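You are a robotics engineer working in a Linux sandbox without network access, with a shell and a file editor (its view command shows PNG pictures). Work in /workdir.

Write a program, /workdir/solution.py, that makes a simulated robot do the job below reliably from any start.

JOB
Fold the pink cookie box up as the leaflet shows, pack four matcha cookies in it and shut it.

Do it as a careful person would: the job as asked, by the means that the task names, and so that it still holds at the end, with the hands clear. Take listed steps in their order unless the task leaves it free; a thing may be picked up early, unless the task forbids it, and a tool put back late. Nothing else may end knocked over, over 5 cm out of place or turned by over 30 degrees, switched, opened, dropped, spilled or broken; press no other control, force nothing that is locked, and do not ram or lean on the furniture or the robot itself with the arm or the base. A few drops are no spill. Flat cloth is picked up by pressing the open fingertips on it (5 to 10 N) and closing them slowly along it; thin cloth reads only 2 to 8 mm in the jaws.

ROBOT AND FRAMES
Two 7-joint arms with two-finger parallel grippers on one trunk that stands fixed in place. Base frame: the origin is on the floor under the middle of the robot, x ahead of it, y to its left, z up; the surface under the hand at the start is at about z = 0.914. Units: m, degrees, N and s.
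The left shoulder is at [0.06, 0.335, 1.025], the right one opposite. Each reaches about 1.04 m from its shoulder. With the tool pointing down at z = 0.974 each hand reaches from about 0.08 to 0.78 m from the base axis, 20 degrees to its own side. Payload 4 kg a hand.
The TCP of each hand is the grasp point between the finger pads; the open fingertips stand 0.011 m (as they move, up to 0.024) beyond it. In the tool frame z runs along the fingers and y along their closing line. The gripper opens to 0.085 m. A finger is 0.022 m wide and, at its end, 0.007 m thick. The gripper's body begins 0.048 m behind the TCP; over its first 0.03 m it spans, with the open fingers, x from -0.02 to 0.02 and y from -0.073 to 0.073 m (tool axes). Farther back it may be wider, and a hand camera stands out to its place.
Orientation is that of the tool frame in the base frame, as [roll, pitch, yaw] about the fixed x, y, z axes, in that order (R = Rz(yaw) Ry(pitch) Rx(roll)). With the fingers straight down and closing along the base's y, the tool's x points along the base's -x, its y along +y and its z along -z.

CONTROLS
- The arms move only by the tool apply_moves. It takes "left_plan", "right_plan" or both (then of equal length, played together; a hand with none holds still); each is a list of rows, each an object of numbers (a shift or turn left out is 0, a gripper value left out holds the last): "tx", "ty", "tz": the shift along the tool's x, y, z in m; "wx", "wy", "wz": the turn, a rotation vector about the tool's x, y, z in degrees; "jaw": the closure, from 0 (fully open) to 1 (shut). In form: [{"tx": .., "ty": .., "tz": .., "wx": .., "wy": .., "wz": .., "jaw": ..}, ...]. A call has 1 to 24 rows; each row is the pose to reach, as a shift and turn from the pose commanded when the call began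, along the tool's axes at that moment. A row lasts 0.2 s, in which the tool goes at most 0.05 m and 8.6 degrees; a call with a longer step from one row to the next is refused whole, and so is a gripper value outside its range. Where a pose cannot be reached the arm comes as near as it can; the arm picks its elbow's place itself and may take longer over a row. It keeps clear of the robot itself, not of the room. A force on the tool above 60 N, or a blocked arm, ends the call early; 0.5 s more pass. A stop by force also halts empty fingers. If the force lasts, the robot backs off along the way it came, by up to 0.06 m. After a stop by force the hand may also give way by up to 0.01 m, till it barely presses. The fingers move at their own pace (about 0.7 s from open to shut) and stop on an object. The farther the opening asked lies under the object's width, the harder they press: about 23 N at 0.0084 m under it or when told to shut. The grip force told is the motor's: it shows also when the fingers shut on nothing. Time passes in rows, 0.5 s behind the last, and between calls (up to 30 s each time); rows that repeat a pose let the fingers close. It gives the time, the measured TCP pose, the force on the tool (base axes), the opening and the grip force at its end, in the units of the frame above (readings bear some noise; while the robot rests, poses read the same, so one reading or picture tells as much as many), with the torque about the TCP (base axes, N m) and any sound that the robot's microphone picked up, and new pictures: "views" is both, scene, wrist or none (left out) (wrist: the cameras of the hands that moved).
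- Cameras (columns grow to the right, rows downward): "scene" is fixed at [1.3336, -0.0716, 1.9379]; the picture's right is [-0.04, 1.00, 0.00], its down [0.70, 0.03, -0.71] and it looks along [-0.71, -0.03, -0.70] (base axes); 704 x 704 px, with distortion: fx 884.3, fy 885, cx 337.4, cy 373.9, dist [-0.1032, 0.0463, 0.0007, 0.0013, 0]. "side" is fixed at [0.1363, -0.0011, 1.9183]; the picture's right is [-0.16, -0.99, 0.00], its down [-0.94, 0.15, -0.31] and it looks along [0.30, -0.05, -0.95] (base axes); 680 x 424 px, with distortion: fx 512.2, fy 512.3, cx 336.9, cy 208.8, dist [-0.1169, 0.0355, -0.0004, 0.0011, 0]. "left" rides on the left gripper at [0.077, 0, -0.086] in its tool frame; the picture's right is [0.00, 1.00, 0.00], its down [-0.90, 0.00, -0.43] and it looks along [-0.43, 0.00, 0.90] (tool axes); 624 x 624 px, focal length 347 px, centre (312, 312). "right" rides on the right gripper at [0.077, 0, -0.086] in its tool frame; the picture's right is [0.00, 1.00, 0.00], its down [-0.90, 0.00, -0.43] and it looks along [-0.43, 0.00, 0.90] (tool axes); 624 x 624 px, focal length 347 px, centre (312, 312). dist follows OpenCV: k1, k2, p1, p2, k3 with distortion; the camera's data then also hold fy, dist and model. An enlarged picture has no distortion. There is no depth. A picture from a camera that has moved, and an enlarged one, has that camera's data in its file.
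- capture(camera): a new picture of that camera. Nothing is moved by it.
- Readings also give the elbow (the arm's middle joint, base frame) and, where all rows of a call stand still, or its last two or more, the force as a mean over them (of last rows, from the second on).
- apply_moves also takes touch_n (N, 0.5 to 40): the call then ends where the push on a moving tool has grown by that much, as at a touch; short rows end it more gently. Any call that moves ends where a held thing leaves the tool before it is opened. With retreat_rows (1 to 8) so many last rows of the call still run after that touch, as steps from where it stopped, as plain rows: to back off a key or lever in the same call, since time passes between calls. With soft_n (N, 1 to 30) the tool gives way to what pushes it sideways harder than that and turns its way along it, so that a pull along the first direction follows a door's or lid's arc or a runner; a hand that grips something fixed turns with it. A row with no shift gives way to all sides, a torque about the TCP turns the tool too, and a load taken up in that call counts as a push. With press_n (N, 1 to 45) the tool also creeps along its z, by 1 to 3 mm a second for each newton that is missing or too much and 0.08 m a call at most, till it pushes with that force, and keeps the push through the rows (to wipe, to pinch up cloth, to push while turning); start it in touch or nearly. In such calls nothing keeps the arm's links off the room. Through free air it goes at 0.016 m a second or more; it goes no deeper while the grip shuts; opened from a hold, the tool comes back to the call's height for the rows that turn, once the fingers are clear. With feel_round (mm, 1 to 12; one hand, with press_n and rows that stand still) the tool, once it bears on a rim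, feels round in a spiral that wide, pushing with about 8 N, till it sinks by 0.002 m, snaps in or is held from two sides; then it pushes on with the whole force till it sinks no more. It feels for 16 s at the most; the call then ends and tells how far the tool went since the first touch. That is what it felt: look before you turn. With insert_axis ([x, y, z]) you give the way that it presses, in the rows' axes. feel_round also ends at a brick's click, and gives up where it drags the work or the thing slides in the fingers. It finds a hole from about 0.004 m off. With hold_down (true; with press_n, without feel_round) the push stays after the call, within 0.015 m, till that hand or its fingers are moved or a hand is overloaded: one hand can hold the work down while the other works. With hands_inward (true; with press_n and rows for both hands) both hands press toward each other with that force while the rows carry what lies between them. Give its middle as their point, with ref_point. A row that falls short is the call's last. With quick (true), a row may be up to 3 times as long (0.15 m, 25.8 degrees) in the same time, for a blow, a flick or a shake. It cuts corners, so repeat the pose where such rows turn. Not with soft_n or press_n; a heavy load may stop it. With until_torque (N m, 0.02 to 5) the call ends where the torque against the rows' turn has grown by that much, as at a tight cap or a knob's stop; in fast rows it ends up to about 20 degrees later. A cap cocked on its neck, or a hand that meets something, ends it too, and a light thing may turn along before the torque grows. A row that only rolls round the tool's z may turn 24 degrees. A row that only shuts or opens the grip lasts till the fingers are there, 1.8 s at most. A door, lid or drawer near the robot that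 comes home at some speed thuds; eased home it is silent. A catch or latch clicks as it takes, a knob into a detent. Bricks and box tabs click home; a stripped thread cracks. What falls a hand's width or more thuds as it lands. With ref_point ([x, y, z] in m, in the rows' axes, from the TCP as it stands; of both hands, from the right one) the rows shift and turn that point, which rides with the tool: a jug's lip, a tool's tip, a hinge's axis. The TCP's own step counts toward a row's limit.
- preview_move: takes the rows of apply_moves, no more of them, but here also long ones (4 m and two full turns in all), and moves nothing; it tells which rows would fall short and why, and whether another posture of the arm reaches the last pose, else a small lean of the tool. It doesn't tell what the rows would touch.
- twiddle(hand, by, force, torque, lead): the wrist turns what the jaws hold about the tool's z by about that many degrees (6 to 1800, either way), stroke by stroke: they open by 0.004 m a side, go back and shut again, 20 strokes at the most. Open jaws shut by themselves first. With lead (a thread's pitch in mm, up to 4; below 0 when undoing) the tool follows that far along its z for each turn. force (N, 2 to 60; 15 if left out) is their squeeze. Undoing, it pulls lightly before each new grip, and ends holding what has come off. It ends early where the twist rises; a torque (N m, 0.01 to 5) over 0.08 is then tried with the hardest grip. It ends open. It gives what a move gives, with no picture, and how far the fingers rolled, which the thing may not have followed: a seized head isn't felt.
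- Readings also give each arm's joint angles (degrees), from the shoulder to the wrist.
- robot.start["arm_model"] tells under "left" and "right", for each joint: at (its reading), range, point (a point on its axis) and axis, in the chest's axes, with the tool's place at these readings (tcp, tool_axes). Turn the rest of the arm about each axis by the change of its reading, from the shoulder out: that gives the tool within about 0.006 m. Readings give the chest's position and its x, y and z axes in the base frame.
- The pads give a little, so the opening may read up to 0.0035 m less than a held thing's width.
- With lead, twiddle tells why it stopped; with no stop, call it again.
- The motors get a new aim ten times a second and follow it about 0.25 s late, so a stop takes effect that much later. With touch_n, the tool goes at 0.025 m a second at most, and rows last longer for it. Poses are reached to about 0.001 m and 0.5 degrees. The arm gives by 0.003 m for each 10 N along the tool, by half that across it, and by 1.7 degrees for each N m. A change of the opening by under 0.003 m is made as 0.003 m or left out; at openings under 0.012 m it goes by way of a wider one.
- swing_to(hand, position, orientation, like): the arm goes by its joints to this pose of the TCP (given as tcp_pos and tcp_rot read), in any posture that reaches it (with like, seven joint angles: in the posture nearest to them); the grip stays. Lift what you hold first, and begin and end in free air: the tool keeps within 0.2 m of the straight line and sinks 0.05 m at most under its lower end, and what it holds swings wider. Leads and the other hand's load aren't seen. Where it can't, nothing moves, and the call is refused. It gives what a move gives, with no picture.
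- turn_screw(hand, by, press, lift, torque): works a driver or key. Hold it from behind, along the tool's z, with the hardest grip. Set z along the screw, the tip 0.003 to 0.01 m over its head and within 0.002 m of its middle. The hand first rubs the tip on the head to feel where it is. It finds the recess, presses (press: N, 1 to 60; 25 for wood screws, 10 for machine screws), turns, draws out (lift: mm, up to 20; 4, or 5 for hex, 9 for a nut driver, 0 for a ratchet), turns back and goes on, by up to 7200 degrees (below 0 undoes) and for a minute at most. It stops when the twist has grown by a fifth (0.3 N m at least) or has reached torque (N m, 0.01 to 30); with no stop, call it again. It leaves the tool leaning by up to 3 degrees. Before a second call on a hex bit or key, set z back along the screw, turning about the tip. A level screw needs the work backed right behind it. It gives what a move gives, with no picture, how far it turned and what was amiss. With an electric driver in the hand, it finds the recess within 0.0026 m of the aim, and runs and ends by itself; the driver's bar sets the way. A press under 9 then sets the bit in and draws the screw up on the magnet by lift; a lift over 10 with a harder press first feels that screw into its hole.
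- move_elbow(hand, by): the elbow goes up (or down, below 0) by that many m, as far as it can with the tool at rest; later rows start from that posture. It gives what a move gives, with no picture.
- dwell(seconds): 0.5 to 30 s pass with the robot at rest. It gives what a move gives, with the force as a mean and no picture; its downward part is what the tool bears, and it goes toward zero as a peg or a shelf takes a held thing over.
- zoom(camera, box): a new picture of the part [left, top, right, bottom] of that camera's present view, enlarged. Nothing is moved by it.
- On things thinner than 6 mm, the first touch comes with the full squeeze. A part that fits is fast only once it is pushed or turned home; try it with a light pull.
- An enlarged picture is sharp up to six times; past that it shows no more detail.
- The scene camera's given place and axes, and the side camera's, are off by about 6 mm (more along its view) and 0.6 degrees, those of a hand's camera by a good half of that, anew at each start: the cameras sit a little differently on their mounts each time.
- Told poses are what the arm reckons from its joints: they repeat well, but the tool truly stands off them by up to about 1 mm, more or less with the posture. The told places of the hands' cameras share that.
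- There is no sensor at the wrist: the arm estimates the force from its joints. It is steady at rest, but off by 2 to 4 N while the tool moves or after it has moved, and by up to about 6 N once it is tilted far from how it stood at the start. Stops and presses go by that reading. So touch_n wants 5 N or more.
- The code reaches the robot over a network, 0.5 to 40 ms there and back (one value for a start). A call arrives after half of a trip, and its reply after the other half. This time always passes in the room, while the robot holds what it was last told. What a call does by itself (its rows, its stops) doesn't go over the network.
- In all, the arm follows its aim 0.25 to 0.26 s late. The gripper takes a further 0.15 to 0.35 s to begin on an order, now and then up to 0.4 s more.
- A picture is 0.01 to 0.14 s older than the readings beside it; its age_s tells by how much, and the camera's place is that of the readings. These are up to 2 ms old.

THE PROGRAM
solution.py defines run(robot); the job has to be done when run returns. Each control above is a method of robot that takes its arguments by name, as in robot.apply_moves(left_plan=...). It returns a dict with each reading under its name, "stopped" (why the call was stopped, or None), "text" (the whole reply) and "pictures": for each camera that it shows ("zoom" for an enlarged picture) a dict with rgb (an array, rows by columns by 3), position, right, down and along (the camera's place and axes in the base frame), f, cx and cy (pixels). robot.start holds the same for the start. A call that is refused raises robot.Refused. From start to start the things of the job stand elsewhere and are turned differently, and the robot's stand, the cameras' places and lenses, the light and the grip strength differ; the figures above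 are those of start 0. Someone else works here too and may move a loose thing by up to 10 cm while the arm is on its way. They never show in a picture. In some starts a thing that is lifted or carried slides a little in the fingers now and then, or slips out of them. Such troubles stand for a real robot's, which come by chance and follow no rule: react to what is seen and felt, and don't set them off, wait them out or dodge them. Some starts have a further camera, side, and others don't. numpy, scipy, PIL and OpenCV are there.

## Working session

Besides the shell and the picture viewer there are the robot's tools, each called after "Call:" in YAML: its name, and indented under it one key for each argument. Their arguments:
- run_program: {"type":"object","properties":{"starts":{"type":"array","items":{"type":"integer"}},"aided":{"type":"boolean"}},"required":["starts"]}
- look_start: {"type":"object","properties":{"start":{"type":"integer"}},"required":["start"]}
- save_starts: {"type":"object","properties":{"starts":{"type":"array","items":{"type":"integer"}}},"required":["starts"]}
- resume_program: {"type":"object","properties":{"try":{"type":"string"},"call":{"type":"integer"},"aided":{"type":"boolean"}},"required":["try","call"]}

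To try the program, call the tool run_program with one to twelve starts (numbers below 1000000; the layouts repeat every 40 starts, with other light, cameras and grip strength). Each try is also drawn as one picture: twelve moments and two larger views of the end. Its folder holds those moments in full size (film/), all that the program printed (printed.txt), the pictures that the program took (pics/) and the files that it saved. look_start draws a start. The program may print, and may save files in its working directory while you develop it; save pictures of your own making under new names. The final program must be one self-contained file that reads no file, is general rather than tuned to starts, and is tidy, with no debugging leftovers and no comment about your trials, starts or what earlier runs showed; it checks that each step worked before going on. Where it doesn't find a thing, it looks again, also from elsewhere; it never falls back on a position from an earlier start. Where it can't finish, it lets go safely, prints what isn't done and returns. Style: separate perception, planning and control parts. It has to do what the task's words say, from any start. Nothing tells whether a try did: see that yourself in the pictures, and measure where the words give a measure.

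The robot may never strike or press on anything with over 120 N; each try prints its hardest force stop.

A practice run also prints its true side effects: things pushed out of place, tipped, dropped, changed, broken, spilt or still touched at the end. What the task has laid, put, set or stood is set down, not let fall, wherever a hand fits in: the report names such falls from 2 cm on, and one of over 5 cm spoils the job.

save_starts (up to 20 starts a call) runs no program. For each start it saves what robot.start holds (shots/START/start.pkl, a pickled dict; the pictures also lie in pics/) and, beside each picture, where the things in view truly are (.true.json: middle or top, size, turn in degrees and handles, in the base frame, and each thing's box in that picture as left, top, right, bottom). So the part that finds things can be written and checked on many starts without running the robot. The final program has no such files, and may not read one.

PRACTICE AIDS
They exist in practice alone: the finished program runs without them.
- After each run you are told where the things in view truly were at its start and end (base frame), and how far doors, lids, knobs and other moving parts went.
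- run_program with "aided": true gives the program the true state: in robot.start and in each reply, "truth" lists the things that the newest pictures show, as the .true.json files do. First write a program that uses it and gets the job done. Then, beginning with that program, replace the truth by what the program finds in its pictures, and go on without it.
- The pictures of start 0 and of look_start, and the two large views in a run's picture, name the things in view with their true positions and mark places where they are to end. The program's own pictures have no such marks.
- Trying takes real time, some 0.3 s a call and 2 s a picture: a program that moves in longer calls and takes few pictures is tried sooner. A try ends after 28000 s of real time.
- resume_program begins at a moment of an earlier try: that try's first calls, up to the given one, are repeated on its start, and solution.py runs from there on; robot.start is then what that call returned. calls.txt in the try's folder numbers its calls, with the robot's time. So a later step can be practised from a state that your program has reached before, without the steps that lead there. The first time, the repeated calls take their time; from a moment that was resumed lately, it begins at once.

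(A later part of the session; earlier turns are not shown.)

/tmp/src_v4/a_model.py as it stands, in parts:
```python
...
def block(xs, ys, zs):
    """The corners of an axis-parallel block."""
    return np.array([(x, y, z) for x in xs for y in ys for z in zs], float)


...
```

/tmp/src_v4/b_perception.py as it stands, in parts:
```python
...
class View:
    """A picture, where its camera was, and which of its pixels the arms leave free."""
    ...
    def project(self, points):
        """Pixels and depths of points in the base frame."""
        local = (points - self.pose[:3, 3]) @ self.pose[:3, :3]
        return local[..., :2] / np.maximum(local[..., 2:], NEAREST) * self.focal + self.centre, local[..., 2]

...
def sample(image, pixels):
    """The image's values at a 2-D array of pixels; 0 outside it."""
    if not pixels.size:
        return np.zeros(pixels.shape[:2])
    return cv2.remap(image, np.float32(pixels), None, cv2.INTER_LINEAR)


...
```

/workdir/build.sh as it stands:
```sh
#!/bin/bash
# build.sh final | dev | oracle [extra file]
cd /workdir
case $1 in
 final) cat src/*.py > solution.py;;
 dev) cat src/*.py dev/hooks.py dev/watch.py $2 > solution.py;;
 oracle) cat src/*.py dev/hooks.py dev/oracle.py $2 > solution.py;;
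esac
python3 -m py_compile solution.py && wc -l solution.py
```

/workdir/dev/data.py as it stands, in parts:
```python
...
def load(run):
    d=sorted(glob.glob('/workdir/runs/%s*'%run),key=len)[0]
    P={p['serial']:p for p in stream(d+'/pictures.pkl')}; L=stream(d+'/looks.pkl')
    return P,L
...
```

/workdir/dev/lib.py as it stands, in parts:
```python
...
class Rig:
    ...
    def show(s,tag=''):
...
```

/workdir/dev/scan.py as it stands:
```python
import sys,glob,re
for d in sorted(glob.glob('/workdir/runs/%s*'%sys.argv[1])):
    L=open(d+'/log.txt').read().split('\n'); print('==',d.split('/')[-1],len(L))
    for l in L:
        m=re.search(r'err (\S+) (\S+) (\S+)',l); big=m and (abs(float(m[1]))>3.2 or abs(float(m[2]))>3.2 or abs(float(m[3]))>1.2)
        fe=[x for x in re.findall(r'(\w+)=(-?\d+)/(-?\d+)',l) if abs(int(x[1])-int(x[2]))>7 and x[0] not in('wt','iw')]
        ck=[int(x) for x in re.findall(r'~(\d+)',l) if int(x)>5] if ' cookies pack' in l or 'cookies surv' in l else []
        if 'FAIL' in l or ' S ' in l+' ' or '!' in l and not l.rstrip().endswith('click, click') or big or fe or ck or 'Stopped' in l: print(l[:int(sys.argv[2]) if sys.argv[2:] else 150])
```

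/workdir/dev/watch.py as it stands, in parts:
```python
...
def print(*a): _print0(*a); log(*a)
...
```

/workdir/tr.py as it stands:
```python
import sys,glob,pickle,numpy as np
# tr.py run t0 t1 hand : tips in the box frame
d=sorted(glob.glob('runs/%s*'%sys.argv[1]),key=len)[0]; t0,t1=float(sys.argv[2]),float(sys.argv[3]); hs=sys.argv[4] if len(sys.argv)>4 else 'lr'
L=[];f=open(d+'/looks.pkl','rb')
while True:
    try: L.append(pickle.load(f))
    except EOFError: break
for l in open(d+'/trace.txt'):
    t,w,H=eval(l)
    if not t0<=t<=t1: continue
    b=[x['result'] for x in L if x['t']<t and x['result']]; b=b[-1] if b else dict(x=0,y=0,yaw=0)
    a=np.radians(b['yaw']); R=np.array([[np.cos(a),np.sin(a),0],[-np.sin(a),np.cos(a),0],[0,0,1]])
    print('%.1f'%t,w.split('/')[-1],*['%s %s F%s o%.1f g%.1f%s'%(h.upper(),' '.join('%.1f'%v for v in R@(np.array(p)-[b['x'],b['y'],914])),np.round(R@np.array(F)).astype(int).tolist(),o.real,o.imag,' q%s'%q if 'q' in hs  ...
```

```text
truly, at the start (base frame, m): pink cookie box middle [0.503, -0.089, 0.915], turned 178.0 degrees; matcha cookie middle [0.413, 0.232, 0.923], turned -91.0 degrees; pink cookie box inside top [0.503, -0.091, 0.917], turned 178.0 degrees; matcha cookie middle [0.663, 0.173, 0.923], turned 107.0 degrees; matcha cookie middle [0.492, 0.162, 0.923], turned -20.0 degrees; matcha cookie middle [0.573, 0.22, 0.923], turned 40.0 degrees; pink cookie box right back ear middle [0.397, -0.191, 0.915], turned to 0.0 degrees (shut 90.0, open 0.0); pink cookie box back wall middle [0.499, -0.196, 0.915], turned to -0.0 degrees (shut 90.0, open 0.0); pink cookie box right side middle [0.401, -0.085, 0.915], turned to -0.0 degrees (shut 90.0, open 0.0); pink cookie box right lid wing middle [0.403, -0.297,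 0.915], turned to 0.0 degrees (shut 90.0, open 0.0); pink cookie box lid middle [0.495, -0.297, 0.915], turned to 0.0 degrees (shut 90.0, open 0.0); pink cookie box left back ear middle [0.6, -0.199, 0.915], turned to 0.0 degrees (shut 90.0, open 0.0); pink cookie box right front ear middle [0.405, 0.022, 0.915], turned to -0.0 degrees (shut 90.0, open 0.0); pink cookie box left side middle [0.604, -0.093, 0.915], turned to -0.0 degrees (shut 90.0, open 0.0); pink cookie box front wall middle [0.507, 0.018, 0.915], turned to -0.0 degrees (shut 90.0, open 0.0); pink cookie box left lid wing middle [0.586, -0.304, 0.915], turned to 0.0 degrees (shut 90.0, open 0.0)
truly, at the end (base frame, m): pink cookie box middle [0.481, -0.071, 0.915], turned -180.0 degrees; pink cookie box inside top [0.481, -0.073, 0.917], turned -180.0 degrees; pink cookie box right back ear middle [0.433, -0.15, 0.941], turned to 89.4 degrees (shut 90.0, open 0.0); pink cookie box back wall middle [0.482, -0.154, 0.941], turned to 87.6 degrees (shut 90.0, open 0.0); pink cookie box left back ear middle [0.53, -0.15, 0.941], turned to 89.4 degrees (shut 90.0, open 0.0); pink cookie box right lid wing middle [0.411, -0.076, 0.945], turned to 96.0 degrees (shut 90.0, open 0.0); pink cookie box right side middle [0.404, -0.072, 0.941], turned to 89.5 degrees (shut 90.0, open 0.0); pink cookie box lid middle [0.481, -0.078, 0.964], turned to 93.6 degrees (shut 90.0, open 0.0); pink cookie box left lid wing middle [0.551, -0.075, 0.945], turned to 96.5 degrees (shut 90.0, open 0.0); white rose middle [0.752, 0.536, 0.93], turned -103.0 degrees; pink cookie box left side middle [0.558, -0.071, 0.941], turned to 89.8 degrees (shut 90.0, open 0.0); white rose middle [0.776, 0.572, 0.942], turned -143.0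 degrees; pink cookie box wall top middle [0.481, 0.007, 0.966], turned to 86.9 degrees (shut 90.0, open 0.0); pink cookie box lid flap middle [0.481, -0.001, 0.942], turned to 86.1 degrees (shut 90.0, open 0.0); pink cookie box inner wall middle [0.481, 0.003, 0.941], turned to 92.3 degrees (shut 90.0, open 0.0)
truly, parts that move: pink cookie box right back ear turns from 90 (shut) to 0 (open) degrees: 0 at the start, -23.3 to 157.5 on the way, 89.4 at the end; pink cookie box back wall turns from 90 (shut) to 0 (open) degrees: -0 at the start, -0.1 to 90.5 on the way, 87.6 at the end; pink cookie box right side turns from 90 (shut) to 0 (open) degrees: -0 at the start, -0 to 144.5 on the way, 89.5 at the end; pink cookie box right lid wing turns from 90 (shut) to 0 (open) degrees: 0 at the start, 0 to 165.3 on the way, 96 at the end; pink cookie box lid turns from 90 (shut) to 0 (open) degrees: 0 at the start, -0.3 to 93.6 on the way, 93.6 at the end; pink cookie box left back ear turns from 90 (shut) to 0 (open) degrees: 0 at the start, -26.5 to 157.1 on the way, 89.4 at the end; pink cookie box right front ear turns from 90 (shut) to 0 (open) degrees: -0 at the start, -23.3 to 150.6 on the way, 89.6 at the end; pink cookie box left side turns from 90 (shut) to 0 (open) degrees: -0 at the start, -0 to 145.7 on the way, 89.8 at the end
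The box is folded, packed with four cookies and shut.
```

```bash
cd /workdir && rm -rf /tmp/src_v4 && cp -r src /tmp/src_v4 && ./build.sh final && ls runs | tail -14 && python3 dev/scan.py 059 130 | grep -v "left the tool" | head -120
```

```text
1791 solution.py
057_start6
057_start9
059_start41
059_start42
059_start43
059_start44
059_start45
059_start47
059_start48
059_start50
059_start53
059_start55
059_start57
059_start59
== 059_start41 69
533 #133 fold_flap_and_wings/fold_by_edge OK (543 -117 -0.1) err 0.0 -3.5 0.2 0.97 [112, 56, 85]  fwg=25/26
== 059_start42 73
== 059_start43 76
360 #65 attempt/fold_front_wall OK (485 -76 -0.9) err 0.6 1.6 -0.1 0.89 [55, 248]  fw=90/90 wt=84/77 iw=95/102 fs=91/90 ffe=77/90
728 #135 shut_lid/take_over_lid OK (481 -25 0.7) err 0.2 0.6 -0.3 0.77 [89, 114] S bw=90/89 lid=69/70 fwg=88/96
752 #137 shut_lid/tuck_lid OK (480 -22 0.6) err -0.2 1.4 -0.3 0.79 [125, 121] S bw=87/87 lid=87/87 flap=88/91 fwg=89/95
== 059_start44 70
237 #45 hold/approach OK (481 -104 -1.3) err 1.9 -0.6 0.1 0.91 [151, 227]  nfe=-21/-13 ffe=-11/-12
== 059_start45 71
733 #192 shut_lid/take_over_lid OK (483 -113 0.2) err 1.1 -1.4 -0.2 0.81 [105, 126, 30]  bw=90/90 lid=68/69 nwg=80/97 fwg=87/96
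756 #195 shut_lid/tuck_lid OK (483 -110 0.0) err 0.9 -0.4 -0.3 0.84 [127, 160, 66]  bw=87/87 lid=86/87 flap=94/91 nwg=78/96 fwg=87
783 #198 attempt/shut_lid OK (482 -109 0.0) err 0.5 -0.1 -0.3 0.92 [112, 183, 79]  bw=87/88 lid=95/94 flap=94/86 nwg=81/96 fwg=88/
== 059_start47 72
626 #156 pack_cookies/place_cookie OK (446 -91 0.1) err 1.0 0.7 -0.2 0.74 [108, 150, 123] S fw=97/89
635 #159 cookies pack [28, -29, 3]~1 [51, 205, 0]~6 [11, 359, 0]~4 [-36, 260, 0]~4
649 #164 pack_cookies/place_cookie OK (447 -91 -0.0) err 1.6 -0.0 -0.3 0.74 [58, 121, 154] S fw=89/89
765 #195 shut_lid/tuck_lid OK (446 -88 -0.3) err 0.5 0.7 -0.3 0.88 [153, 72, 107]  bw=87/87 lid=87/87 flap=92/91 nwg=78/97 fwg=81/
792 #198 attempt/shut_lid OK (445 -88 -0.2) err 0.1 0.6 -0.2 0.90 [97, 96, 103]  bw=87/88 lid=92/93 nwg=78/97 fwg=81/96
== 059_start48 72
318 #88 fold_by_edge/approach OK (482 -99 -0.7) err -0.4 0.6 0.3 0.84 [46, 243, 162]  ns=80/88 nfe=83/87
376 #97 attempt/fold_front_wall OK (484 -99 -0.6) err 0.3 0.4 0.2 0.89 [63, 217, 57]  fw=91/90 wt=84/77 iw=95/102 nfe=83/90 ffe=82
543 #136 fold_by_edge/approach OK (482 -81 0.8) err 0.9 0.6 0.2 0.84 [133, 126, 104]  nwg=81/97
557 #139 fold_flap_and_wings/fold_by_edge OK (483 -82 0.2) err 1.0 0.5 0.1 0.84 [124, 127, 92]  nwg=78/97 fwg=26/26
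577 #142 fold_flap_and_wings/fold_by_edge OK (483 -82 0.3) err 0.4 0.3 0.2 0.87 [151, 163, 85]  nwg=78/97 fwg=96/96
762 #195 shut_lid/tuck_lid OK (481 -81 0.1) err -0.7 -0.1 0.1 0.84 [123, 133, 59]  bw=88/87 lid=86/87 flap=92/91 nwg=77/96
789 #198 attempt/shut_lid OK (481 -81 0.1) err -1.0 -0.6 0.0 0.93 [96, 198, 52]  bw=88/88 lid=91/93 nwg=79/96
== 059_start50 77
468 #79 fold_by_edge/approach OK (545 -113 0.2) err 0.7 -3.6 -0.1 0.88 [94, 55]  fw=89
482 #81 fold_flap_and_wings/fold_by_edge OK (545 -113 0.2) err -0.1 -3.9 -0.0 0.90 [103, 67]  fw=101 flap=29/29
502 #83 fold_flap_and_wings/fold_by_edge OK (546 -113 -0.0) err 0.6 -3.9 -0.3 0.89 [81, 66]  flap=60/58
559 #93 fold_flap_and_wings/fold_by_edge OK (547 -116 1.0) err 0.8 -4.0 0.1 0.85 [105, 65]  fwg=22/24
579 #95 fold_flap_and_wings/fold_by_edge OK (547 -116 1.1) err 1.2 -3.5 0.1 0.86 [150, 57]  fwg=96/97
595 #97 lower_tray/approach OK (547 -116 0.9) err 1.0 -3.8 0.1 0.93 [133, 135]  fw=100/89 flap=66 nwg=98
== 059_start53 72
17 #1 survey/search OK (507 -88 -2.2) err 4.0 0.7 -0.0 0.87 [145, 252, 288, 225] 
356 #97 attempt/fold_front_wall OK (483 -90 -0.6) err -0.7 0.7 0.0 0.94 [116, 158, 71]  fw=91/90 wt=82/81 iw=93/98 ns=82/90 fs=91/
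621 #164 pack_cookies/place_cookie OK (480 -72 0.3) err -1.4 -0.4 -0.0 0.90 [86, 122, 136]  flap=68 nwg=83/97
671 #186 stop_box/approach OK (481 -72 0.4) err -0.6 -0.7 0.1 0.93 [175, 84, 212]  flap=68/61 nwg=82/97
682 #189 bend_lid/approach OK (480 -72 0.4) err -1.1 -0.5 0.1 0.91 [57, 64, 185]  flap=63/61 nwg=82/97
709 #192 shut_lid/take_over_lid OK (480 -72 0.3) err -1.3 -0.4 -0.0 0.94 [84, 141, 16]  bw=90/90 lid=68/68 nwg=80/96
730 #195 shut_lid/tuck_lid OK (480 -72 0.4) err -1.3 -0.2 0.0 0.92 [119, 139, 54]  bw=87/87 lid=87/87 flap=92/91 nwg=80/96
758 #198 attempt/shut_lid OK (480 -71 0.4) err -1.7 0.5 0.1 0.94 [98, 136, 57]  bw=87/88 lid=91/94 flap=92/86 nwg=81/96
== 059_start55 73
336 #61 fold_front_wall/fold_by_edge OK (483 -215 -0.8) err 0.8 0.9 0.2 0.79 [5, 259] S fw=41/40
== 059_start57 71
314 #88 fold_by_edge/approach OK (457 -163 -0.5) err 1.2 1.4 0.3 0.89 [40, 106, 167]  nfe=81/87 fs=75/87
332 #91 fold_front_wall/fold_by_edge OK (458 -162 -0.6) err 1.6 2.4 0.2 0.87 [0, 130, 163]  fw=43/39 nfe=81/87 fs=75/87 ffe=84/87
742 #195 shut_lid/tuck_lid OK (455 -113 0.8) err -0.7 0.2 0.5 0.85 [125, 140, 63]  bw=87/87 lid=89/88 flap=88/90 nwg=109/97 fwg=91
769 #198 attempt/shut_lid OK (455 -113 0.7) err -1.0 0.7 0.4 0.90 [104, 167, 76]  bw=87/88 lid=92/94 nwg=109/97 fwg=83/95
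== 059_start59 71
376 #97 attempt/fold_front_wall OK (482 -231 -1.4) err -0.5 1.2 -0.1 0.83 [55, 188, 72]  fw=90/90 wt=84/82 iw=95/97 nbe=100/93 ffe
544 #136 fold_by_edge/approach OK (481 -152 0.7) err 0.6 0.8 -0.2 0.79 [124, 119, 44] S nwg=89/97
558 #139 fold_flap_and_wings/fold_by_edge OK (482 -152 0.6) err 0.4 0.8 -0.1 0.76 [113, 109, 42] S nwg=89/97 fwg=26/26
580 #142 fold_flap_and_wings/fold_by_edge OK (482 -152 0.5) err 0.3 1.0 -0.1 0.80 [132, 146, 39] S nwg=89/97 fwg=96/96
597 #145 lower_tray/approach OK (480 -151 0.3) err -0.2 1.3 -0.4 0.79 [130, 228, 66] S fw=87/89 nwg=96/97
652 #164 pack_cookies/place_cookie OK (481 -150 0.4) err 0.1 1.3 -0.0 0.78 [79, 215, 129] S
744 #192 shut_lid/take_over_lid OK (480 -150 -0.1) err -0.1 0.5 -0.4 0.78 [97, 110, 46] S bw=89/89 lid=70/71 fwg=89/96
```

```bash
cd /workdir && for d in runs/059_* runs/057_* runs/054_*; do echo -n "$(basename $d): pick-looks $(grep -c 'cookies pick' $d/log.txt) pack-looks $(grep -c 'cookies pack' $d/log.txt) place $(grep -c 'place_cookie OK' $d/log.txt) | "; grep '   !' $d/log.txt | grep -v 'click' | grep -v roll_front | awk '{printf "%s %s; ", $2, $3}' | sed 's/pack_cookies\///g; s/place_cookie\///g' | cut -c1-150; echo; done | grep -v '^$'; grep -E "cookies p|place_cookie|   !" runs/057_start0/log.txt | cut -c1-200 | tail -28
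```

```text
059_start41: pick-looks 8 pack-looks 5 place 4 | 
059_start42: pick-looks 8 pack-looks 5 place 4 | 
059_start43: pick-looks 10 pack-looks 6 place 4 | 605 carry_cookie; 
059_start44: pick-looks 8 pack-looks 5 place 4 | 
059_start45: pick-looks 8 pack-looks 5 place 4 | 
059_start47: pick-looks 8 pack-looks 5 place 4 | 
059_start48: pick-looks 8 pack-looks 5 place 4 | 
059_start50: pick-looks 10 pack-looks 6 place 4 | 624 carry_cookie; 656 carry_cookie; 
059_start53: pick-looks 8 pack-looks 5 place 4 | 
059_start55: pick-looks 8 pack-looks 5 place 4 | 
059_start57: pick-looks 8 pack-looks 5 place 4 | 
059_start59: pick-looks 8 pack-looks 5 place 4 | 
057_start0: pick-looks 12 pack-looks 7 place 5 | 660 carry_cookie; 706 pick_cookie; 
057_start11: pick-looks 8 pack-looks 5 place 4 | 
057_start12: pick-looks 8 pack-looks 5 place 4 | 
057_start14: pick-looks 8 pack-looks 5 place 4 | 
057_start16: pick-looks 8 pack-looks 5 place 4 | 
057_start18: pick-looks 8 pack-looks 5 place 4 | 
057_start6: pick-looks 8 pack-looks 5 place 4 | 
057_start9: pick-looks 8 pack-looks 5 place 4 | 
054_start0: pick-looks 0 pack-looks 0 place 0 | 
054_start13: pick-looks 0 pack-looks 5 place 4 | 
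054_start16: pick-looks 0 pack-looks 13 place 2 | 
054_start18: pick-looks 0 pack-looks 0 place 0 | 
054_start3: pick-looks 0 pack-looks 5 place 4 | 
054_start4: pick-looks 0 pack-looks 5 place 4 | 
054_start5: pick-looks 0 pack-looks 5 place 4 | 
054_start8: pick-looks 0 pack-looks 5 place 4 | 
   ! 364 fold_front_wall/roll_front_wall  stopped in row 5 (left hand): the held thing left the tool; the commanded pose is now the measured one
   ! 372 fold_front_wall/roll_front_wall click, click
603 #151 cookies pack [-89, 208, 0]~2 [173, 215, 0]~1 [85, 194, 0]~2 [-12, 314, 0]~1
609 #154 cookies pick [174, 216, 0]~2 [-89, 208, 0]~2 [85, 194, 0]~2 [-12, 314, 0]~1
610 #155 cookies pick [174, 216, 0]~2 [-89, 208, 0]~2 [85, 194, 0]~2 [-12, 314, 0]~1
617 #156 pack_cookies/place_cookie OK (457 -104 -0.2) err 3.7 -0.8 -0.5 0.91 [92, 240, 139]  iw=99/90
623 #159 cookies pack [27, -28, 3]~1 [-93, 208, 0]~1 [80, 195, 0]~0 [-16, 315, 0]~1
630 #162 cookies pick [81, 196, 0]~2 [-12, 313, 0]~4 [27, -28, 3]~1 [-93, 208, 0]~1
631 #163 cookies pick [80, 196, 0]~1 [-12, 313, 0]~4 [27, -28, 3]~1 [-93, 208, 0]~1
638 #164 pack_cookies/place_cookie OK (455 -104 -0.2) err 1.8 -0.9 -0.5 0.88 [73, 214, 131]  iw=99/90 nfe=82/90 ffe=84/90
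645 #167 cookies pack [-28, -32, 3]~2 [-14, 315, 0]~1 [29, -32, 3]~3 [-92, 208, 0]~1
652 #170 cookies pick [-89, 205, 0]~3 [-12, 315, 0]~1 [-28, -32, 3]~2 [29, -32, 3]~3
654 #171 cookies pick [-12, 315, 0]~1 [-89, 205, 0]~3 [-28, -32, 3]~2 [29, -32, 3]~3
   ! 660 place_cookie/carry_cookie  stopped in row 12 (left hand): the held thing left the tool; the commanded pose is now the measured one
661 #172 cookies pack [-91, 208, 0]~1 [27, -31, 3]~3 [-29, -30, 3]~0 [8, 97, 0]~10
670 #175 cookies pick [30, -32, 3]~2 [-29, -33, 3]~2 [-91, 208, 0]~1 [8, 97, 0]~10
671 #176 cookies pick [30, -27, 3]~2 [-29, -28, 3]~3 [-91, 208, 0]~1 [8, 97, 0]~10
680 #177 pack_cookies/place_cookie OK (454 -104 -0.2) err 0.8 -0.1 -0.5 0.93 [60, 230, 91]  iw=99/90 nfe=82/90
687 #180 cookies pack [-29, -33, 3]~2 [-88, 209, 0]~2 [46, 39, 3]~4 [29, -31, 3]~2
703 #183 cookies pick [-28, -31, 3]~1 [32, -31, 3]~3 [49, 41, 3]~6 [-88, 209, 0]~2
704 #184 cookies pick [32, -32, 3]~3 [-28, -32, 3]~1 [49, 41, 3]~5 [-88, 209, 0]~2
   ! 706 pack_cookies/pick_cookie  stopped in row 3 (left hand): the held thing left the tool; the commanded pose is now the measured one
716 #185 pack_cookies/place_cookie OK (462 -88 2.3) err -0.0 -1.8 -0.5 0.92 [70, 238, 79]  iw=99/87 ns=70/90 nfe=82/90 ffe=79/90
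724 #188 cookies pack [-87, 196, 0]~3 [-32, -38, 3]~2 [22, 18, 3]~4 [27, -36, 3]~2
734 #191 cookies pick [-88, 195, 0]~1 [-32, -38, 3]~2 [22, 18, 3]~4 [27, -36, 3]~2
736 #192 cookies pick [-88, 195, 0]~1 [-32, -38, 3]~2 [22, 18, 3]~4 [27, -36, 3]~2
742 #193 pack_cookies/place_cookie OK (463 -87 2.1) err 1.0 -0.6 -0.6 0.88 [53, 248, 165]  iw=99/87 ns=73/90 nfe=83/90 ffe=82/90
750 #196 cookies pack [-31, -36, 3]~1 [-28, 25, 3]~0 [26, -35, 3]~1 [22, 19, 3]~4
```

```bash
cd /workdir && cat resume.py
```

```text
import sys,glob,pickle,subprocess,numpy as np
# resume.py run time holder(l/r/-) [pin] <<code
d=sorted(glob.glob('runs/%s*'%sys.argv[1]),key=len)[0]; t0=float(sys.argv[2]); holder=sys.argv[3]; code=sys.stdin.read()
calls=[l.split() for l in open(d+'/calls.txt')]; call=max(int(c[0]) for c in calls if float(c[1])<=t0+.05)
L=[];f=open(d+'/looks.pkl','rb')
while True:
    try: L.append(pickle.load(f))
    except EOFError: break
L=[x for x in L if x['t']<=t0+.05]
box=[x['result'] for x in L if x['result']][-1]; box={k:(float(v) if k in 'x y yaw'.split() else {a:float(b) for a,b in v.items()} if k=='folds' else v) for k,v in box.items()}
st=[x['extra'] for x in L if isinstance(x['extra'],dict) and 'mounts' in x['extra']][-1]
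n=int(d.split('start')[1])%40
am=[x['extra'] for x in L if x['kind']=='model']; am=am[-1] if am else pickle.load(open('shots/%d/start.pkl'%n,'rb'))['arm_model']
first_y=[x['result'] for x in L if x['result']][0]['y']
pin=eval(sys.argv[4]) if len(sys.argv)>4 else (0,45,24)
open('dev/extra.py','w').write('''
def run(robot):
    robot.start.setdefault('arm_model', %r); robot.start['pictures'] = dict.fromkeys(%r)
    job = Job(robot); e = job.eyes; e.box = Box(**%r); e.cookies = [np.array(c) for c in %r]; e.counter = Counter(*%r); job.holder = %r
    job.first_y = %r; job.pin = %r; e.mounts = {k: np.array(v) for k, v in %r.items()}; e.fixed = %r; A = job.arms
    record('model', e, [], None, robot.start['arm_model']); record('state', e, [], None, state(e))
    try:
%s
    except JobError as error: log('JobError', error)
'''%(am,list(st['mounts']),box,[c.tolist() for c in st['cookies']],tuple(map(float,st['counter'])),{'l':'left','r':'right'}.get(holder),float(first_y),pin,{k:v.tolist() for k,v in st['mounts'].items()},st.get('fixed',['scene']),'\n'.join('        '+l for l in code.strip('\n').split('\n'))))
subprocess.run(['./build.sh','dev','dev/extra.py']); print(d.split('/')[1],call,calls[call-1])
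```

```bash
cd /workdir && for s in 43 50; do grep -E "cookies p|place_cookie|   !" runs/059_start$s/log.txt | cut -c1-180 | grep -v click; cat runs/059_start$s/printed.txt; echo; done; python3 tr.py 059_start50 620 627 l; python3 tr.py 059_start50 652 662 l; python3 tr.py 059_start43 600 608 l; python3 tr.py 057_start0 654 662 l
```

```text
594 #101 cookies pack [142, 289, 0]~1 [15, 202, 0]~3 [97, 201, 0]~2 [-3, 296, 0]~3
600 #103 cookies pick [143, 289, 0]~1 [97, 199, 0]~0 [15, 202, 0]~3 [-3, 296, 0]~3
601 #104 cookies pick [143, 290, 0]~2 [97, 198, 0]~1 [15, 202, 0]~3 [-3, 296, 0]~3
   ! 605 place_cookie/carry_cookie  stopped in row 4 (left hand): the held thing left the tool; the commanded pose is now the measured one
607 #105 cookies pack [147, 289, 0]~0 [97, 200, 0]~1 [-2, 295, 0]~1 [16, 201, 0]~2
610 #107 cookies pick [146, 290, 0]~1 [98, 198, 0]~1 [-2, 295, 0]~1 [16, 201, 0]~2
611 #108 cookies pick [98, 198, 0]~2 [146, 290, 0]~1 [-2, 295, 0]~1 [16, 201, 0]~2
618 #109 pack_cookies/place_cookie OK (481 -25 0.6) err 0.3 1.7 -0.1 0.85 [126, 296] 
625 #111 cookies pack [27, -28, 3]~4 [15, 200, 0]~3 [-3, 294, 0]~2 [96, 198, 0]~2
628 #113 cookies pick [96, 198, 0]~2 [15, 199, 0]~3 [27, -28, 3]~4 [-3, 294, 0]~2
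630 #114 cookies pick [96, 198, 0]~2 [26, 197, 0]~9 [27, -28, 3]~4 [-3, 294, 0]~2
636 #115 pack_cookies/place_cookie OK (481 -26 0.7) err -0.1 0.8 -0.1 0.83 [84, 310] 
643 #117 cookies pack [16, 200, 0]~3 [-2, 295, 0]~2 [-27, -29, 3]~2 [27, -30, 3]~2
648 #119 cookies pick [17, 200, 0]~1 [-2, 295, 0]~2 [-27, -29, 3]~2 [27, -30, 3]~2
649 #120 cookies pick [17, 200, 0]~2 [-2, 295, 0]~2 [-27, -29, 3]~2 [27, -30, 3]~2
656 #121 pack_cookies/place_cookie OK (481 -26 0.6) err -0.1 0.7 -0.1 0.87 [60, 314] 
663 #123 cookies pack [-1, 294, 0]~2 [28, 27, 3]~3 [-27, -29, 3]~2 [28, -29, 3]~1
667 #125 cookies pick [-2, 294, 0]~1 [28, 27, 3]~3 [-27, -29, 3]~2 [28, -29, 3]~1
668 #126 cookies pick [-2, 294, 0]~2 [28, 27, 3]~3 [-27, -29, 3]~2 [28, -29, 3]~1
675 #127 pack_cookies/place_cookie OK (481 -25 0.6) err 0.3 1.9 -0.1 0.89 [86, 330] 
682 #129 cookies pack [-29, 27, 3]~3 [27, 27, 3]~3 [-28, -28, 3]~3 [27, -29, 3]~3
The box is folded, packed with four cookies and shut.

611 #101 cookies pack [-8, 200, 0]~4 [-25, 276, 0]~4 [101, 216, 0]~4 [208, 205, 0]~4
618 #103 cookies pick [208, 209, 0]~1 [-8, 200, 0]~4 [-25, 276, 0]~4 [101, 216, 0]~4
620 #104 cookies pick [208, 210, 0]~2 [-8, 200, 0]~4 [-25, 276, 0]~4 [101, 216, 0]~4
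   ! 624 place_cookie/carry_cookie  stopped in row 5 (left hand): the held thing left the tool; the commanded pose is now the measured one
626 #105 cookies pack [-8, 200, 0]~4 [99, 217, 0]~3 [-25, 275, 0]~4 [245, 302, 0]~4
630 #107 cookies pick [244, 303, 0]~4 [-8, 200, 0]~4 [99, 217, 0]~3 [-25, 275, 0]~4
631 #108 cookies pick [244, 302, 0]~4 [-8, 200, 0]~4 [99, 217, 0]~3 [-25, 275, 0]~4
638 #109 pack_cookies/place_cookie OK (546 -110 0.9) err 0.2 0.9 0.2 0.88 [98, 125]  fw=87/89 nwg=86
645 #111 cookies pack [-7, 197, 0]~4 [-24, 273, 0]~4 [102, 213, 0]~4 [29, -32, 3]~4
650 #113 cookies pick [99, 217, 0]~1 [-22, 286, 0]~10 [-7, 197, 0]~4 [29, -32, 3]~4
651 #114 cookies pick [99, 218, 0]~2 [-22, 286, 0]~10 [-7, 197, 0]~4 [29, -32, 3]~4
   ! 656 place_cookie/carry_cookie  stopped in row 3 (left hand): the held thing left the tool; the commanded pose is now the measured one
658 #115 pack_cookies/place_cookie OK (547 -110 1.3) err 0.8 0.4 0.5 0.90 [85, 105] 
665 #117 cookies pack [-7, 197, 0]~4 [-23, 274, 0]~4 [-29, -32, 3]~1 [29, -35, 3]~5
670 #119 cookies pick [-9, 202, 0]~2 [-23, 274, 0]~4 [-29, -32, 3]~1 [29, -35, 3]~5
672 #120 cookies pick [-9, 202, 0]~2 [-23, 274, 0]~4 [-29, -32, 3]~1 [29, -35, 3]~5
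678 #121 pack_cookies/place_cookie OK (547 -111 1.0) err 1.0 0.1 0.2 0.92 [57, 152] 
685 #123 cookies pack [-25, 274, 0]~4 [30, -33, 3]~4 [29, 26, 3]~1 [-27, -35, 3]~4
690 #125 cookies pick [-28, 278, 0]~2 [30, -33, 3]~4 [29, 26, 3]~1 [-27, -35, 3]~4
691 #126 cookies pick [-28, 279, 0]~2 [30, -33, 3]~4 [29, 26, 3]~1 [-27, -35, 3]~4
698 #127 pack_cookies/place_cookie OK (546 -109 1.2) err -0.2 1.8 0.4 0.91 [92, 109] 
705 #129 cookies pack [30, 26, 3]~2 [30, -33, 3]~4 [-28, -32, 3]~1 [-29, 25, 3]~2
The box is folded, packed with four cookies and shut.

620.9 pick_cookie L 207.6 210.1 9.9 F[1, -1, -1] o66.5 g0.2
622.9 pick_cookie L 208.5 210.0 8.1 F[0, -1, 0] o49.2 g9.0
624.4 carry_cookie L 177.2 168.0 70.9 F[1, -1, -2] o44.9 g0.1
625.8 rise L 176.5 167.1 204.1 F[0, 0, -3] o44.9 g0.0
652.5 pick_cookie L 100.0 218.0 11.6 F[-1, 0, 0] o66.0 g0.0
654.5 pick_cookie L 99.4 217.7 8.6 F[-1, 0, 0] o48.8 g9.0
655.6 carry_cookie L 99.3 217.2 54.9 F[0, -1, -3] o46.7 g4.8
658.5 carry_cookie L -28.6 -31.5 70.7 F[1, 0, -2] o46.7 g4.3
660.2 carry_cookie L -28.0 -31.4 71.0 F[1, 0, -2] o46.7 g3.8
661.8 set_cookie_down L -28.0 -31.4 15.6 F[1, 0, 0] o46.7 g4.4
601.2 close_in L 143.1 289.4 39.2 F[-1, 0, 0] o66.0 g0.1
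602.4 pick_cookie L 142.7 290.3 11.2 F[0, 0, -1] o66.0 g0.0
604.4 pick_cookie L 143.4 289.8 8.0 F[0, 0, 2] o48.7 g14.9
605.4 carry_cookie L 142.7 286.9 69.5 F[0, 1, -2] o43.9 g0.1
606.9 rise L 142.0 287.4 206.0 F[0, 0, 0] o43.9 g0.0
654.9 pick_cookie L -13.5 314.9 10.8 F[1, 0, 0] o65.9 g0.0
657.0 pick_cookie L -12.8 314.7 7.3 F[1, 1, 0] o48.0 g6.2
660.1 carry_cookie L 19.4 82.9 71.5 F[1, 1, -1] o45.6 g0.1
661.4 rise L 19.2 82.7 205.1 F[2, 0, 0] o45.6 g0.0
```

```bash
cd /workdir && cat > dev/showpics.py <<'E'
import sys,pickle,cv2,numpy as np
run=sys.argv[1]; want=[int(x) for x in sys.argv[2:]]; f=open(f'/workdir/runs/{run}/pictures.pkl','rb'); ims=[]
while True:
    try: p=pickle.load(f)
    except EOFError: break
    if p['serial'] in want:
        im=cv2.imdecode(p['rgb'],1)[...,::-1]; im=cv2.resize(im,(480,int(480*im.shape[0]/im.shape[1]))); im=np.pad(im,((0,480-im.shape[0]),(0,0),(0,0))).copy()
        cv2.putText(im,'%d %s'%(p['serial'],p['name']),(5,20),0,.6,(0,255,255),2); ims.append(im)
        print(p['serial'],[(np.round(np.array(t['centre'])*1000).astype(int).tolist(),t.get('tilt')) for t in p['truth'] if t['name']=='matcha cookie'])
while len(ims)%3: ims.append(ims[0]*0)
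cv2.imwrite('/workdir/v/show.png',np.vstack([np.hstack(ims[i:i+3]) for i in range(0,len(ims),3)]))
E
python3 dev/showpics.py 057_start0 172 175 176 177 183 184
```

```text
172 [([484, -134, 926], 0), ([426, -135, 926], 0), ([467, -7, 937], 110), ([365, 103, 923], 0)]
175 [([484, -134, 926], 0), ([426, -135, 926], 0), ([467, -7, 937], 110), ([365, 103, 923], 0)]
176 [([484, -134, 926], 0), ([426, -135, 926], 0), ([467, -7, 937], 110), ([365, 103, 923], 0)]
177 [([484, -134, 926], 0), ([426, -135, 926], 0), ([482, -81, 1000], 110), ([365, 103, 923], 0)]
183 [([484, -134, 926], 0), ([426, -135, 926], 0), ([500, -65, 925], 175), ([365, 103, 923], 0)]
184 [([484, -134, 926], 0), ([426, -135, 926], 0), ([500, -65, 925], 175), ([365, 103, 923], 0)]
```

View /workdir/v/show.png

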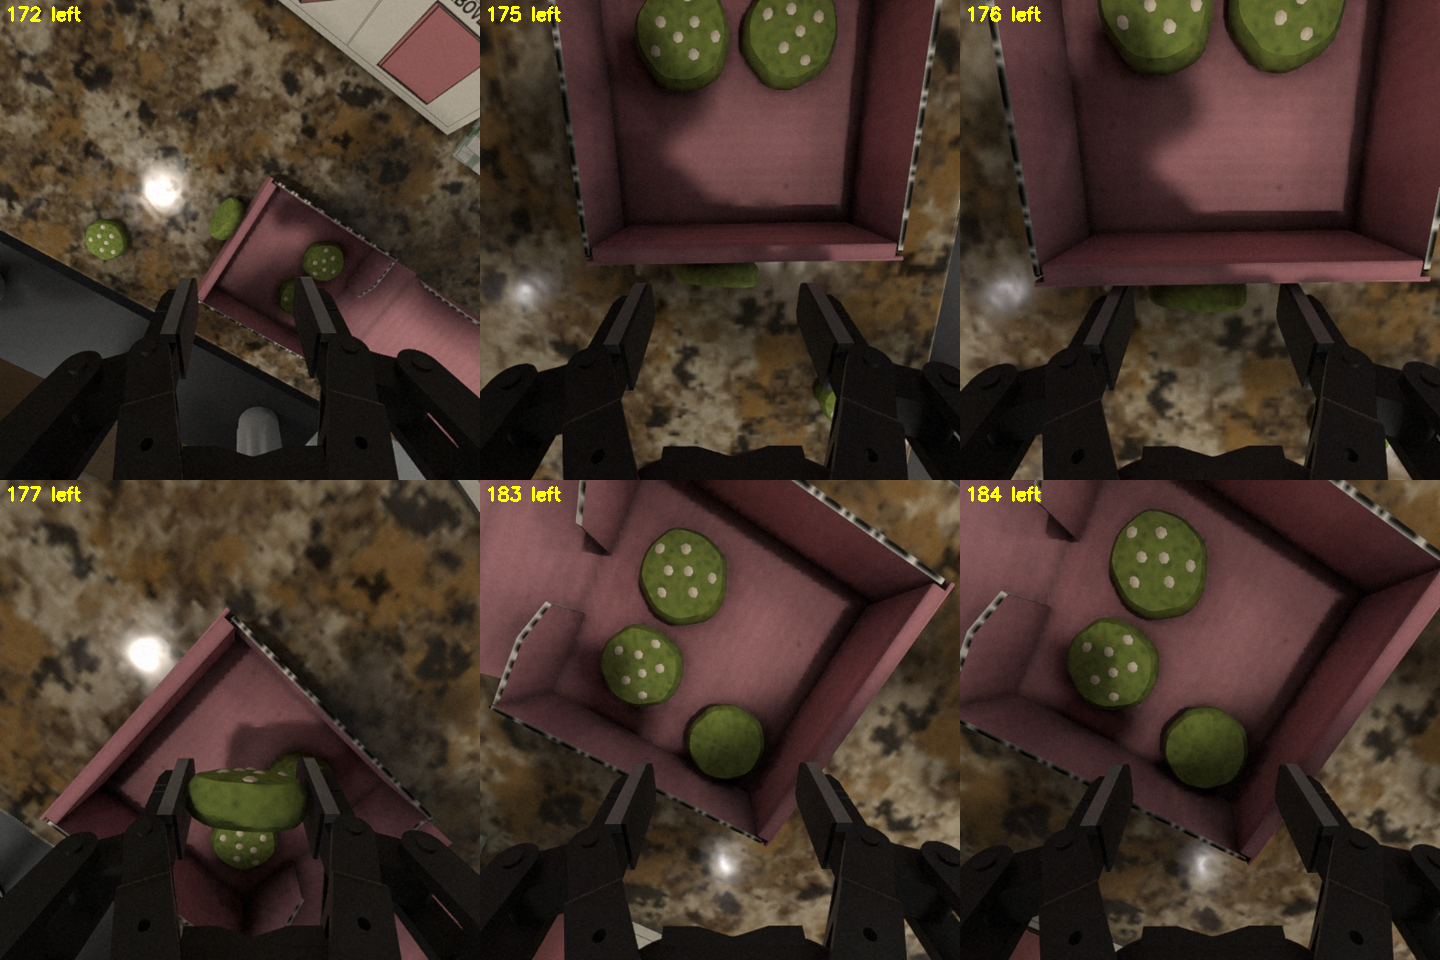

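```bash
cd /workdir && python3 dev/showpics.py 059_start43 105 129; python3 dev/showpics.py 059_start50 105 107 108 115 117 129; grep -n "left the tool" runs/05[2349]_*/log.txt runs/04*/log.txt 2>/dev/null | grep -v "roll_front\|rollover" | cut -c1-140 | head -20
```

```text
105 [([496, 172, 923], 0), ([576, 172, 923], 0), ([624, 263, 923], 0), ([476, 266, 923], 0)]
129 [([510, -56, 926], 0), ([455, -57, 926], 0), ([510, -1, 926], 0), ([454, -1, 926], 0)]
105 [([787, 193, 922], 175), ([516, 166, 923], 0), ([643, 109, 923], 0), ([535, 91, 923], 0)]
107 [([787, 193, 922], 175), ([516, 166, 923], 0), ([643, 109, 923], 0), ([535, 91, 923], 0)]
108 [([787, 193, 922], 175), ([516, 166, 923], 0), ([643, 109, 923], 0), ([535, 91, 923], 0)]
115 [([577, -142, 925], 175), ([518, -141, 983], 9), ([516, 166, 923], 0), ([535, 91, 923], 0)]
117 [([577, -142, 925], 175), ([519, -142, 926], 0), ([516, 166, 923], 0), ([535, 91, 923], 0)]
129 [([577, -142, 925], 175), ([519, -142, 926], 0), ([575, -85, 926], 0), ([518, -86, 926], 0)]
runs/053_start1/log.txt:48:   ! 568 pack_cookies/place_cookie  stopped in row 3 (left hand): the held thing left the tool; the commanded pos
runs/053_start1/log.txt:51:   ! 576 pack_cookies/place_cookie  stopped in row 3 (left hand): the held thing left the tool; the commanded pos
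runs/053_start7/log.txt:54:   ! 589 pack_cookies/place_cookie  stopped in row 14 (left hand): the held thing left the tool; the commanded po
runs/059_start43/log.txt:52:   ! 605 place_cookie/carry_cookie  stopped in row 4 (left hand): the held thing left the tool; the commanded po
runs/059_start50/log.txt:52:   ! 624 place_cookie/carry_cookie  stopped in row 5 (left hand): the held thing left the tool; the commanded po
runs/059_start50/log.txt:60:   ! 656 place_cookie/carry_cookie  stopped in row 3 (left hand): the held thing left the tool; the commanded po
runs/046_start9/log.txt:27:   ! 585 pack_cookies/pick_cookie  stopped in row 5 (left hand): the held thing left the tool; the commanded pose
runs/048_start9/log.txt:10:   ! 601   stopped in row 5 (left hand): the held thing left the tool; the commanded pose is now the measured one
runs/049_start9/log.txt:2:   ! 585   stopped in row 5 (left hand): the held thing left the tool; the commanded pose is now the measured one
runs/049_start9/log.txt:3:grip 585.4 56.099999999999994 0.1 [564.1  45.3 922.7] stopped in row 5 (left hand): the held thing left the tool; 
runs/049_start9/log.txt:4:['time_s: 585.4', 'left_tcp_pos: [0.5614, 0.0479, 0.9419]', 'left_tcp_rot: [-179.8, -10.9, -45.1]'] ['chest positi
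```

View /workdir/v/show.png

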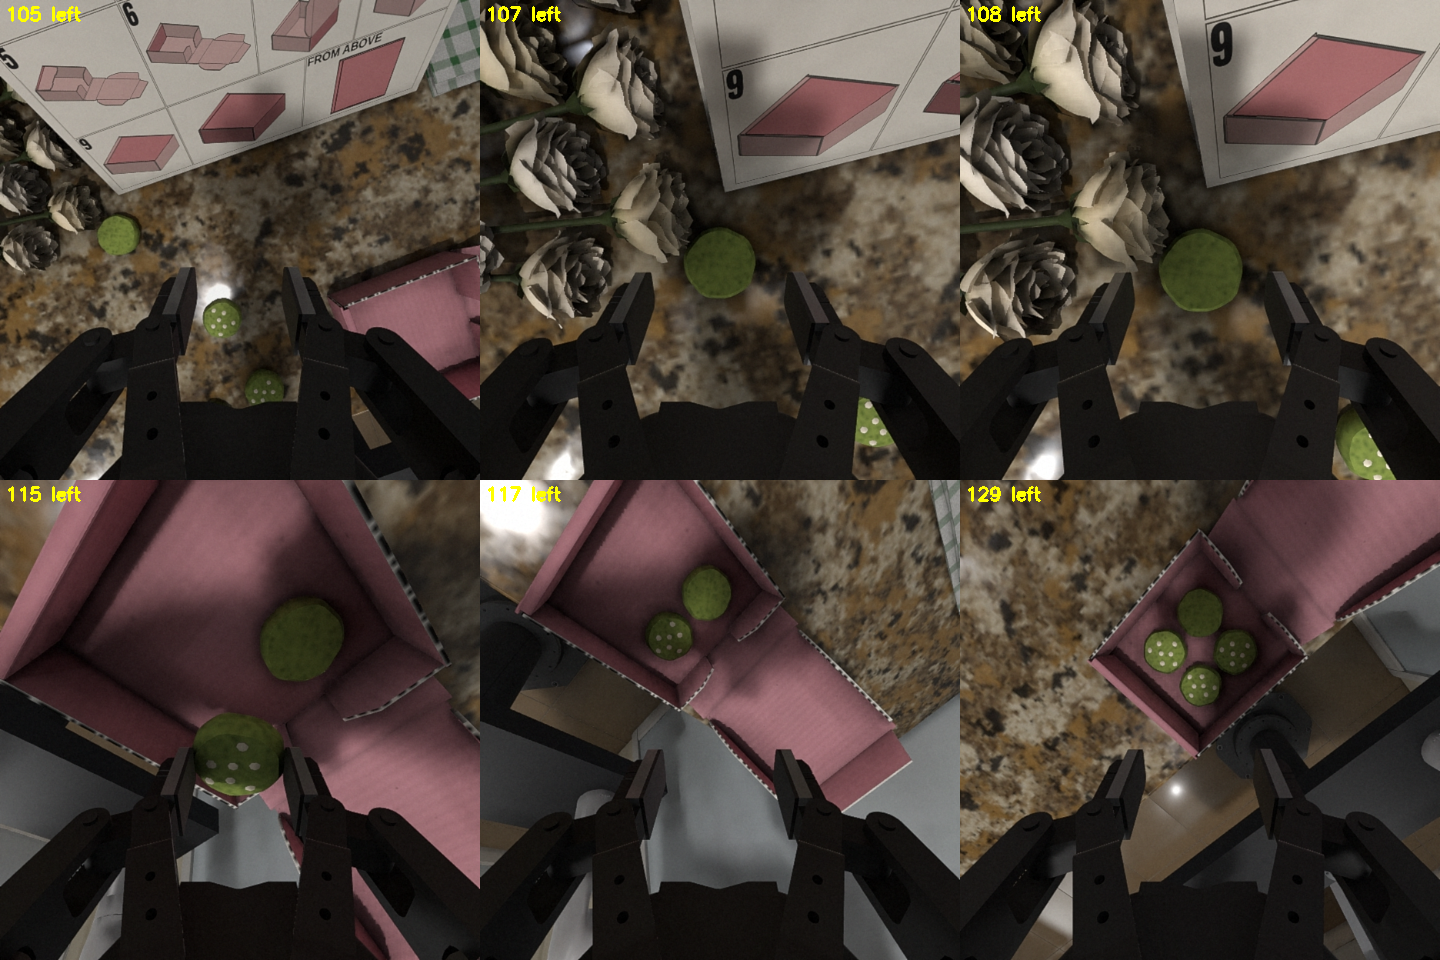

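```bash
cd /workdir
cat > dev/chips.py <<'E'
import sys,glob,pickle,cv2,numpy as np
sys.path.insert(0,'/workdir'); import solution as S
def load(p):
    f=open(p,'rb')
    while True:
        try: yield pickle.load(f)
        except EOFError: return
for d in sorted(glob.glob('/workdir/runs/057_*')+glob.glob('/workdir/runs/059_*')):
    L=[x for x in load(d+'/looks.pkl') if x['kind']=='cookies' and 'close_in' in x['where']]
    want={x['serials'][0]:x for x in L}; out=[]
    for p in load(d+'/pictures.pkl'):
        if p['serial'] not in want: continue
        x=want[p['serial']]; p['rgb']=cv2.imdecode(p['rgb'],1)
        v=S.View('left',p,p['outline'],x['extra']['mounts']['left'])
        tcp=np.array(p['reading']['left_tcp_pos'])*1000; c=min(x['extra']['cookies'],key=lambda c:np.linalg.norm((c-tcp)[:2]))
        T=min((t for t in p['truth'] if t['name']=='matcha cookie'),key=lambda t:np.linalg.norm(np.array(t['centre'])*1000-c))
        spots=S.block(*[np.arange(-18,19)]*2,(18,)); spots=spots[np.hypot(spots[:,0],spots[:,1])<18]
        px=v.project(c+spots)[0][None]; fr=S.sample(v.free,px)>0
        out.append('%d%s%s'%(100*np.sum((S.sample(v.matcha,px)<0.5)*fr)/(fr.sum()+1),'' if fr.mean()>.9 else '(%.1f)'%fr.mean(),'*' if T['tilt']>45 else ''))
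    print(d[-11:],*out)
E
python3 dev/chips.py
```

```text
/057_start0 14 13 14 15 13 13 52* 55* 0* 0* 12 13
057_start11 13 13 14 13 13 13 13 13
057_start12 15 15 15 16 14 14 14 14
057_start14 13 13 13 12 12 12 12 12
057_start16 13 13 13 13 13 13 12 12
057_start18 12 13 13 13 12 12 13 12
/057_start6 15 14 15 14 14 13 14 14
/057_start9 17 16 17 19 16 16 15 15
059_start41 12 12 11 11 11 12 11 11
059_start42 13 13 14 14 14 13 13 13
059_start43 13 14 14 14 13 13 13 13 12 12
059_start44 13 13 12 12 12 13 12 12
059_start45 13 12 12 13 13 12 12 12
059_start47 15 14 15 14 14 14 14 13
059_start48 14 14 13 14 13 14 13 13
059_start50 14 13 0* 0* 13 15 13 14 13 13
059_start53 13 13 12 12 12 12 11 11
059_start55 13 13 12 13 13 13 12 12
059_start57 14 14 13 14 13 13 13 13
059_start59 17 16 16 16 16 15 15 15
```

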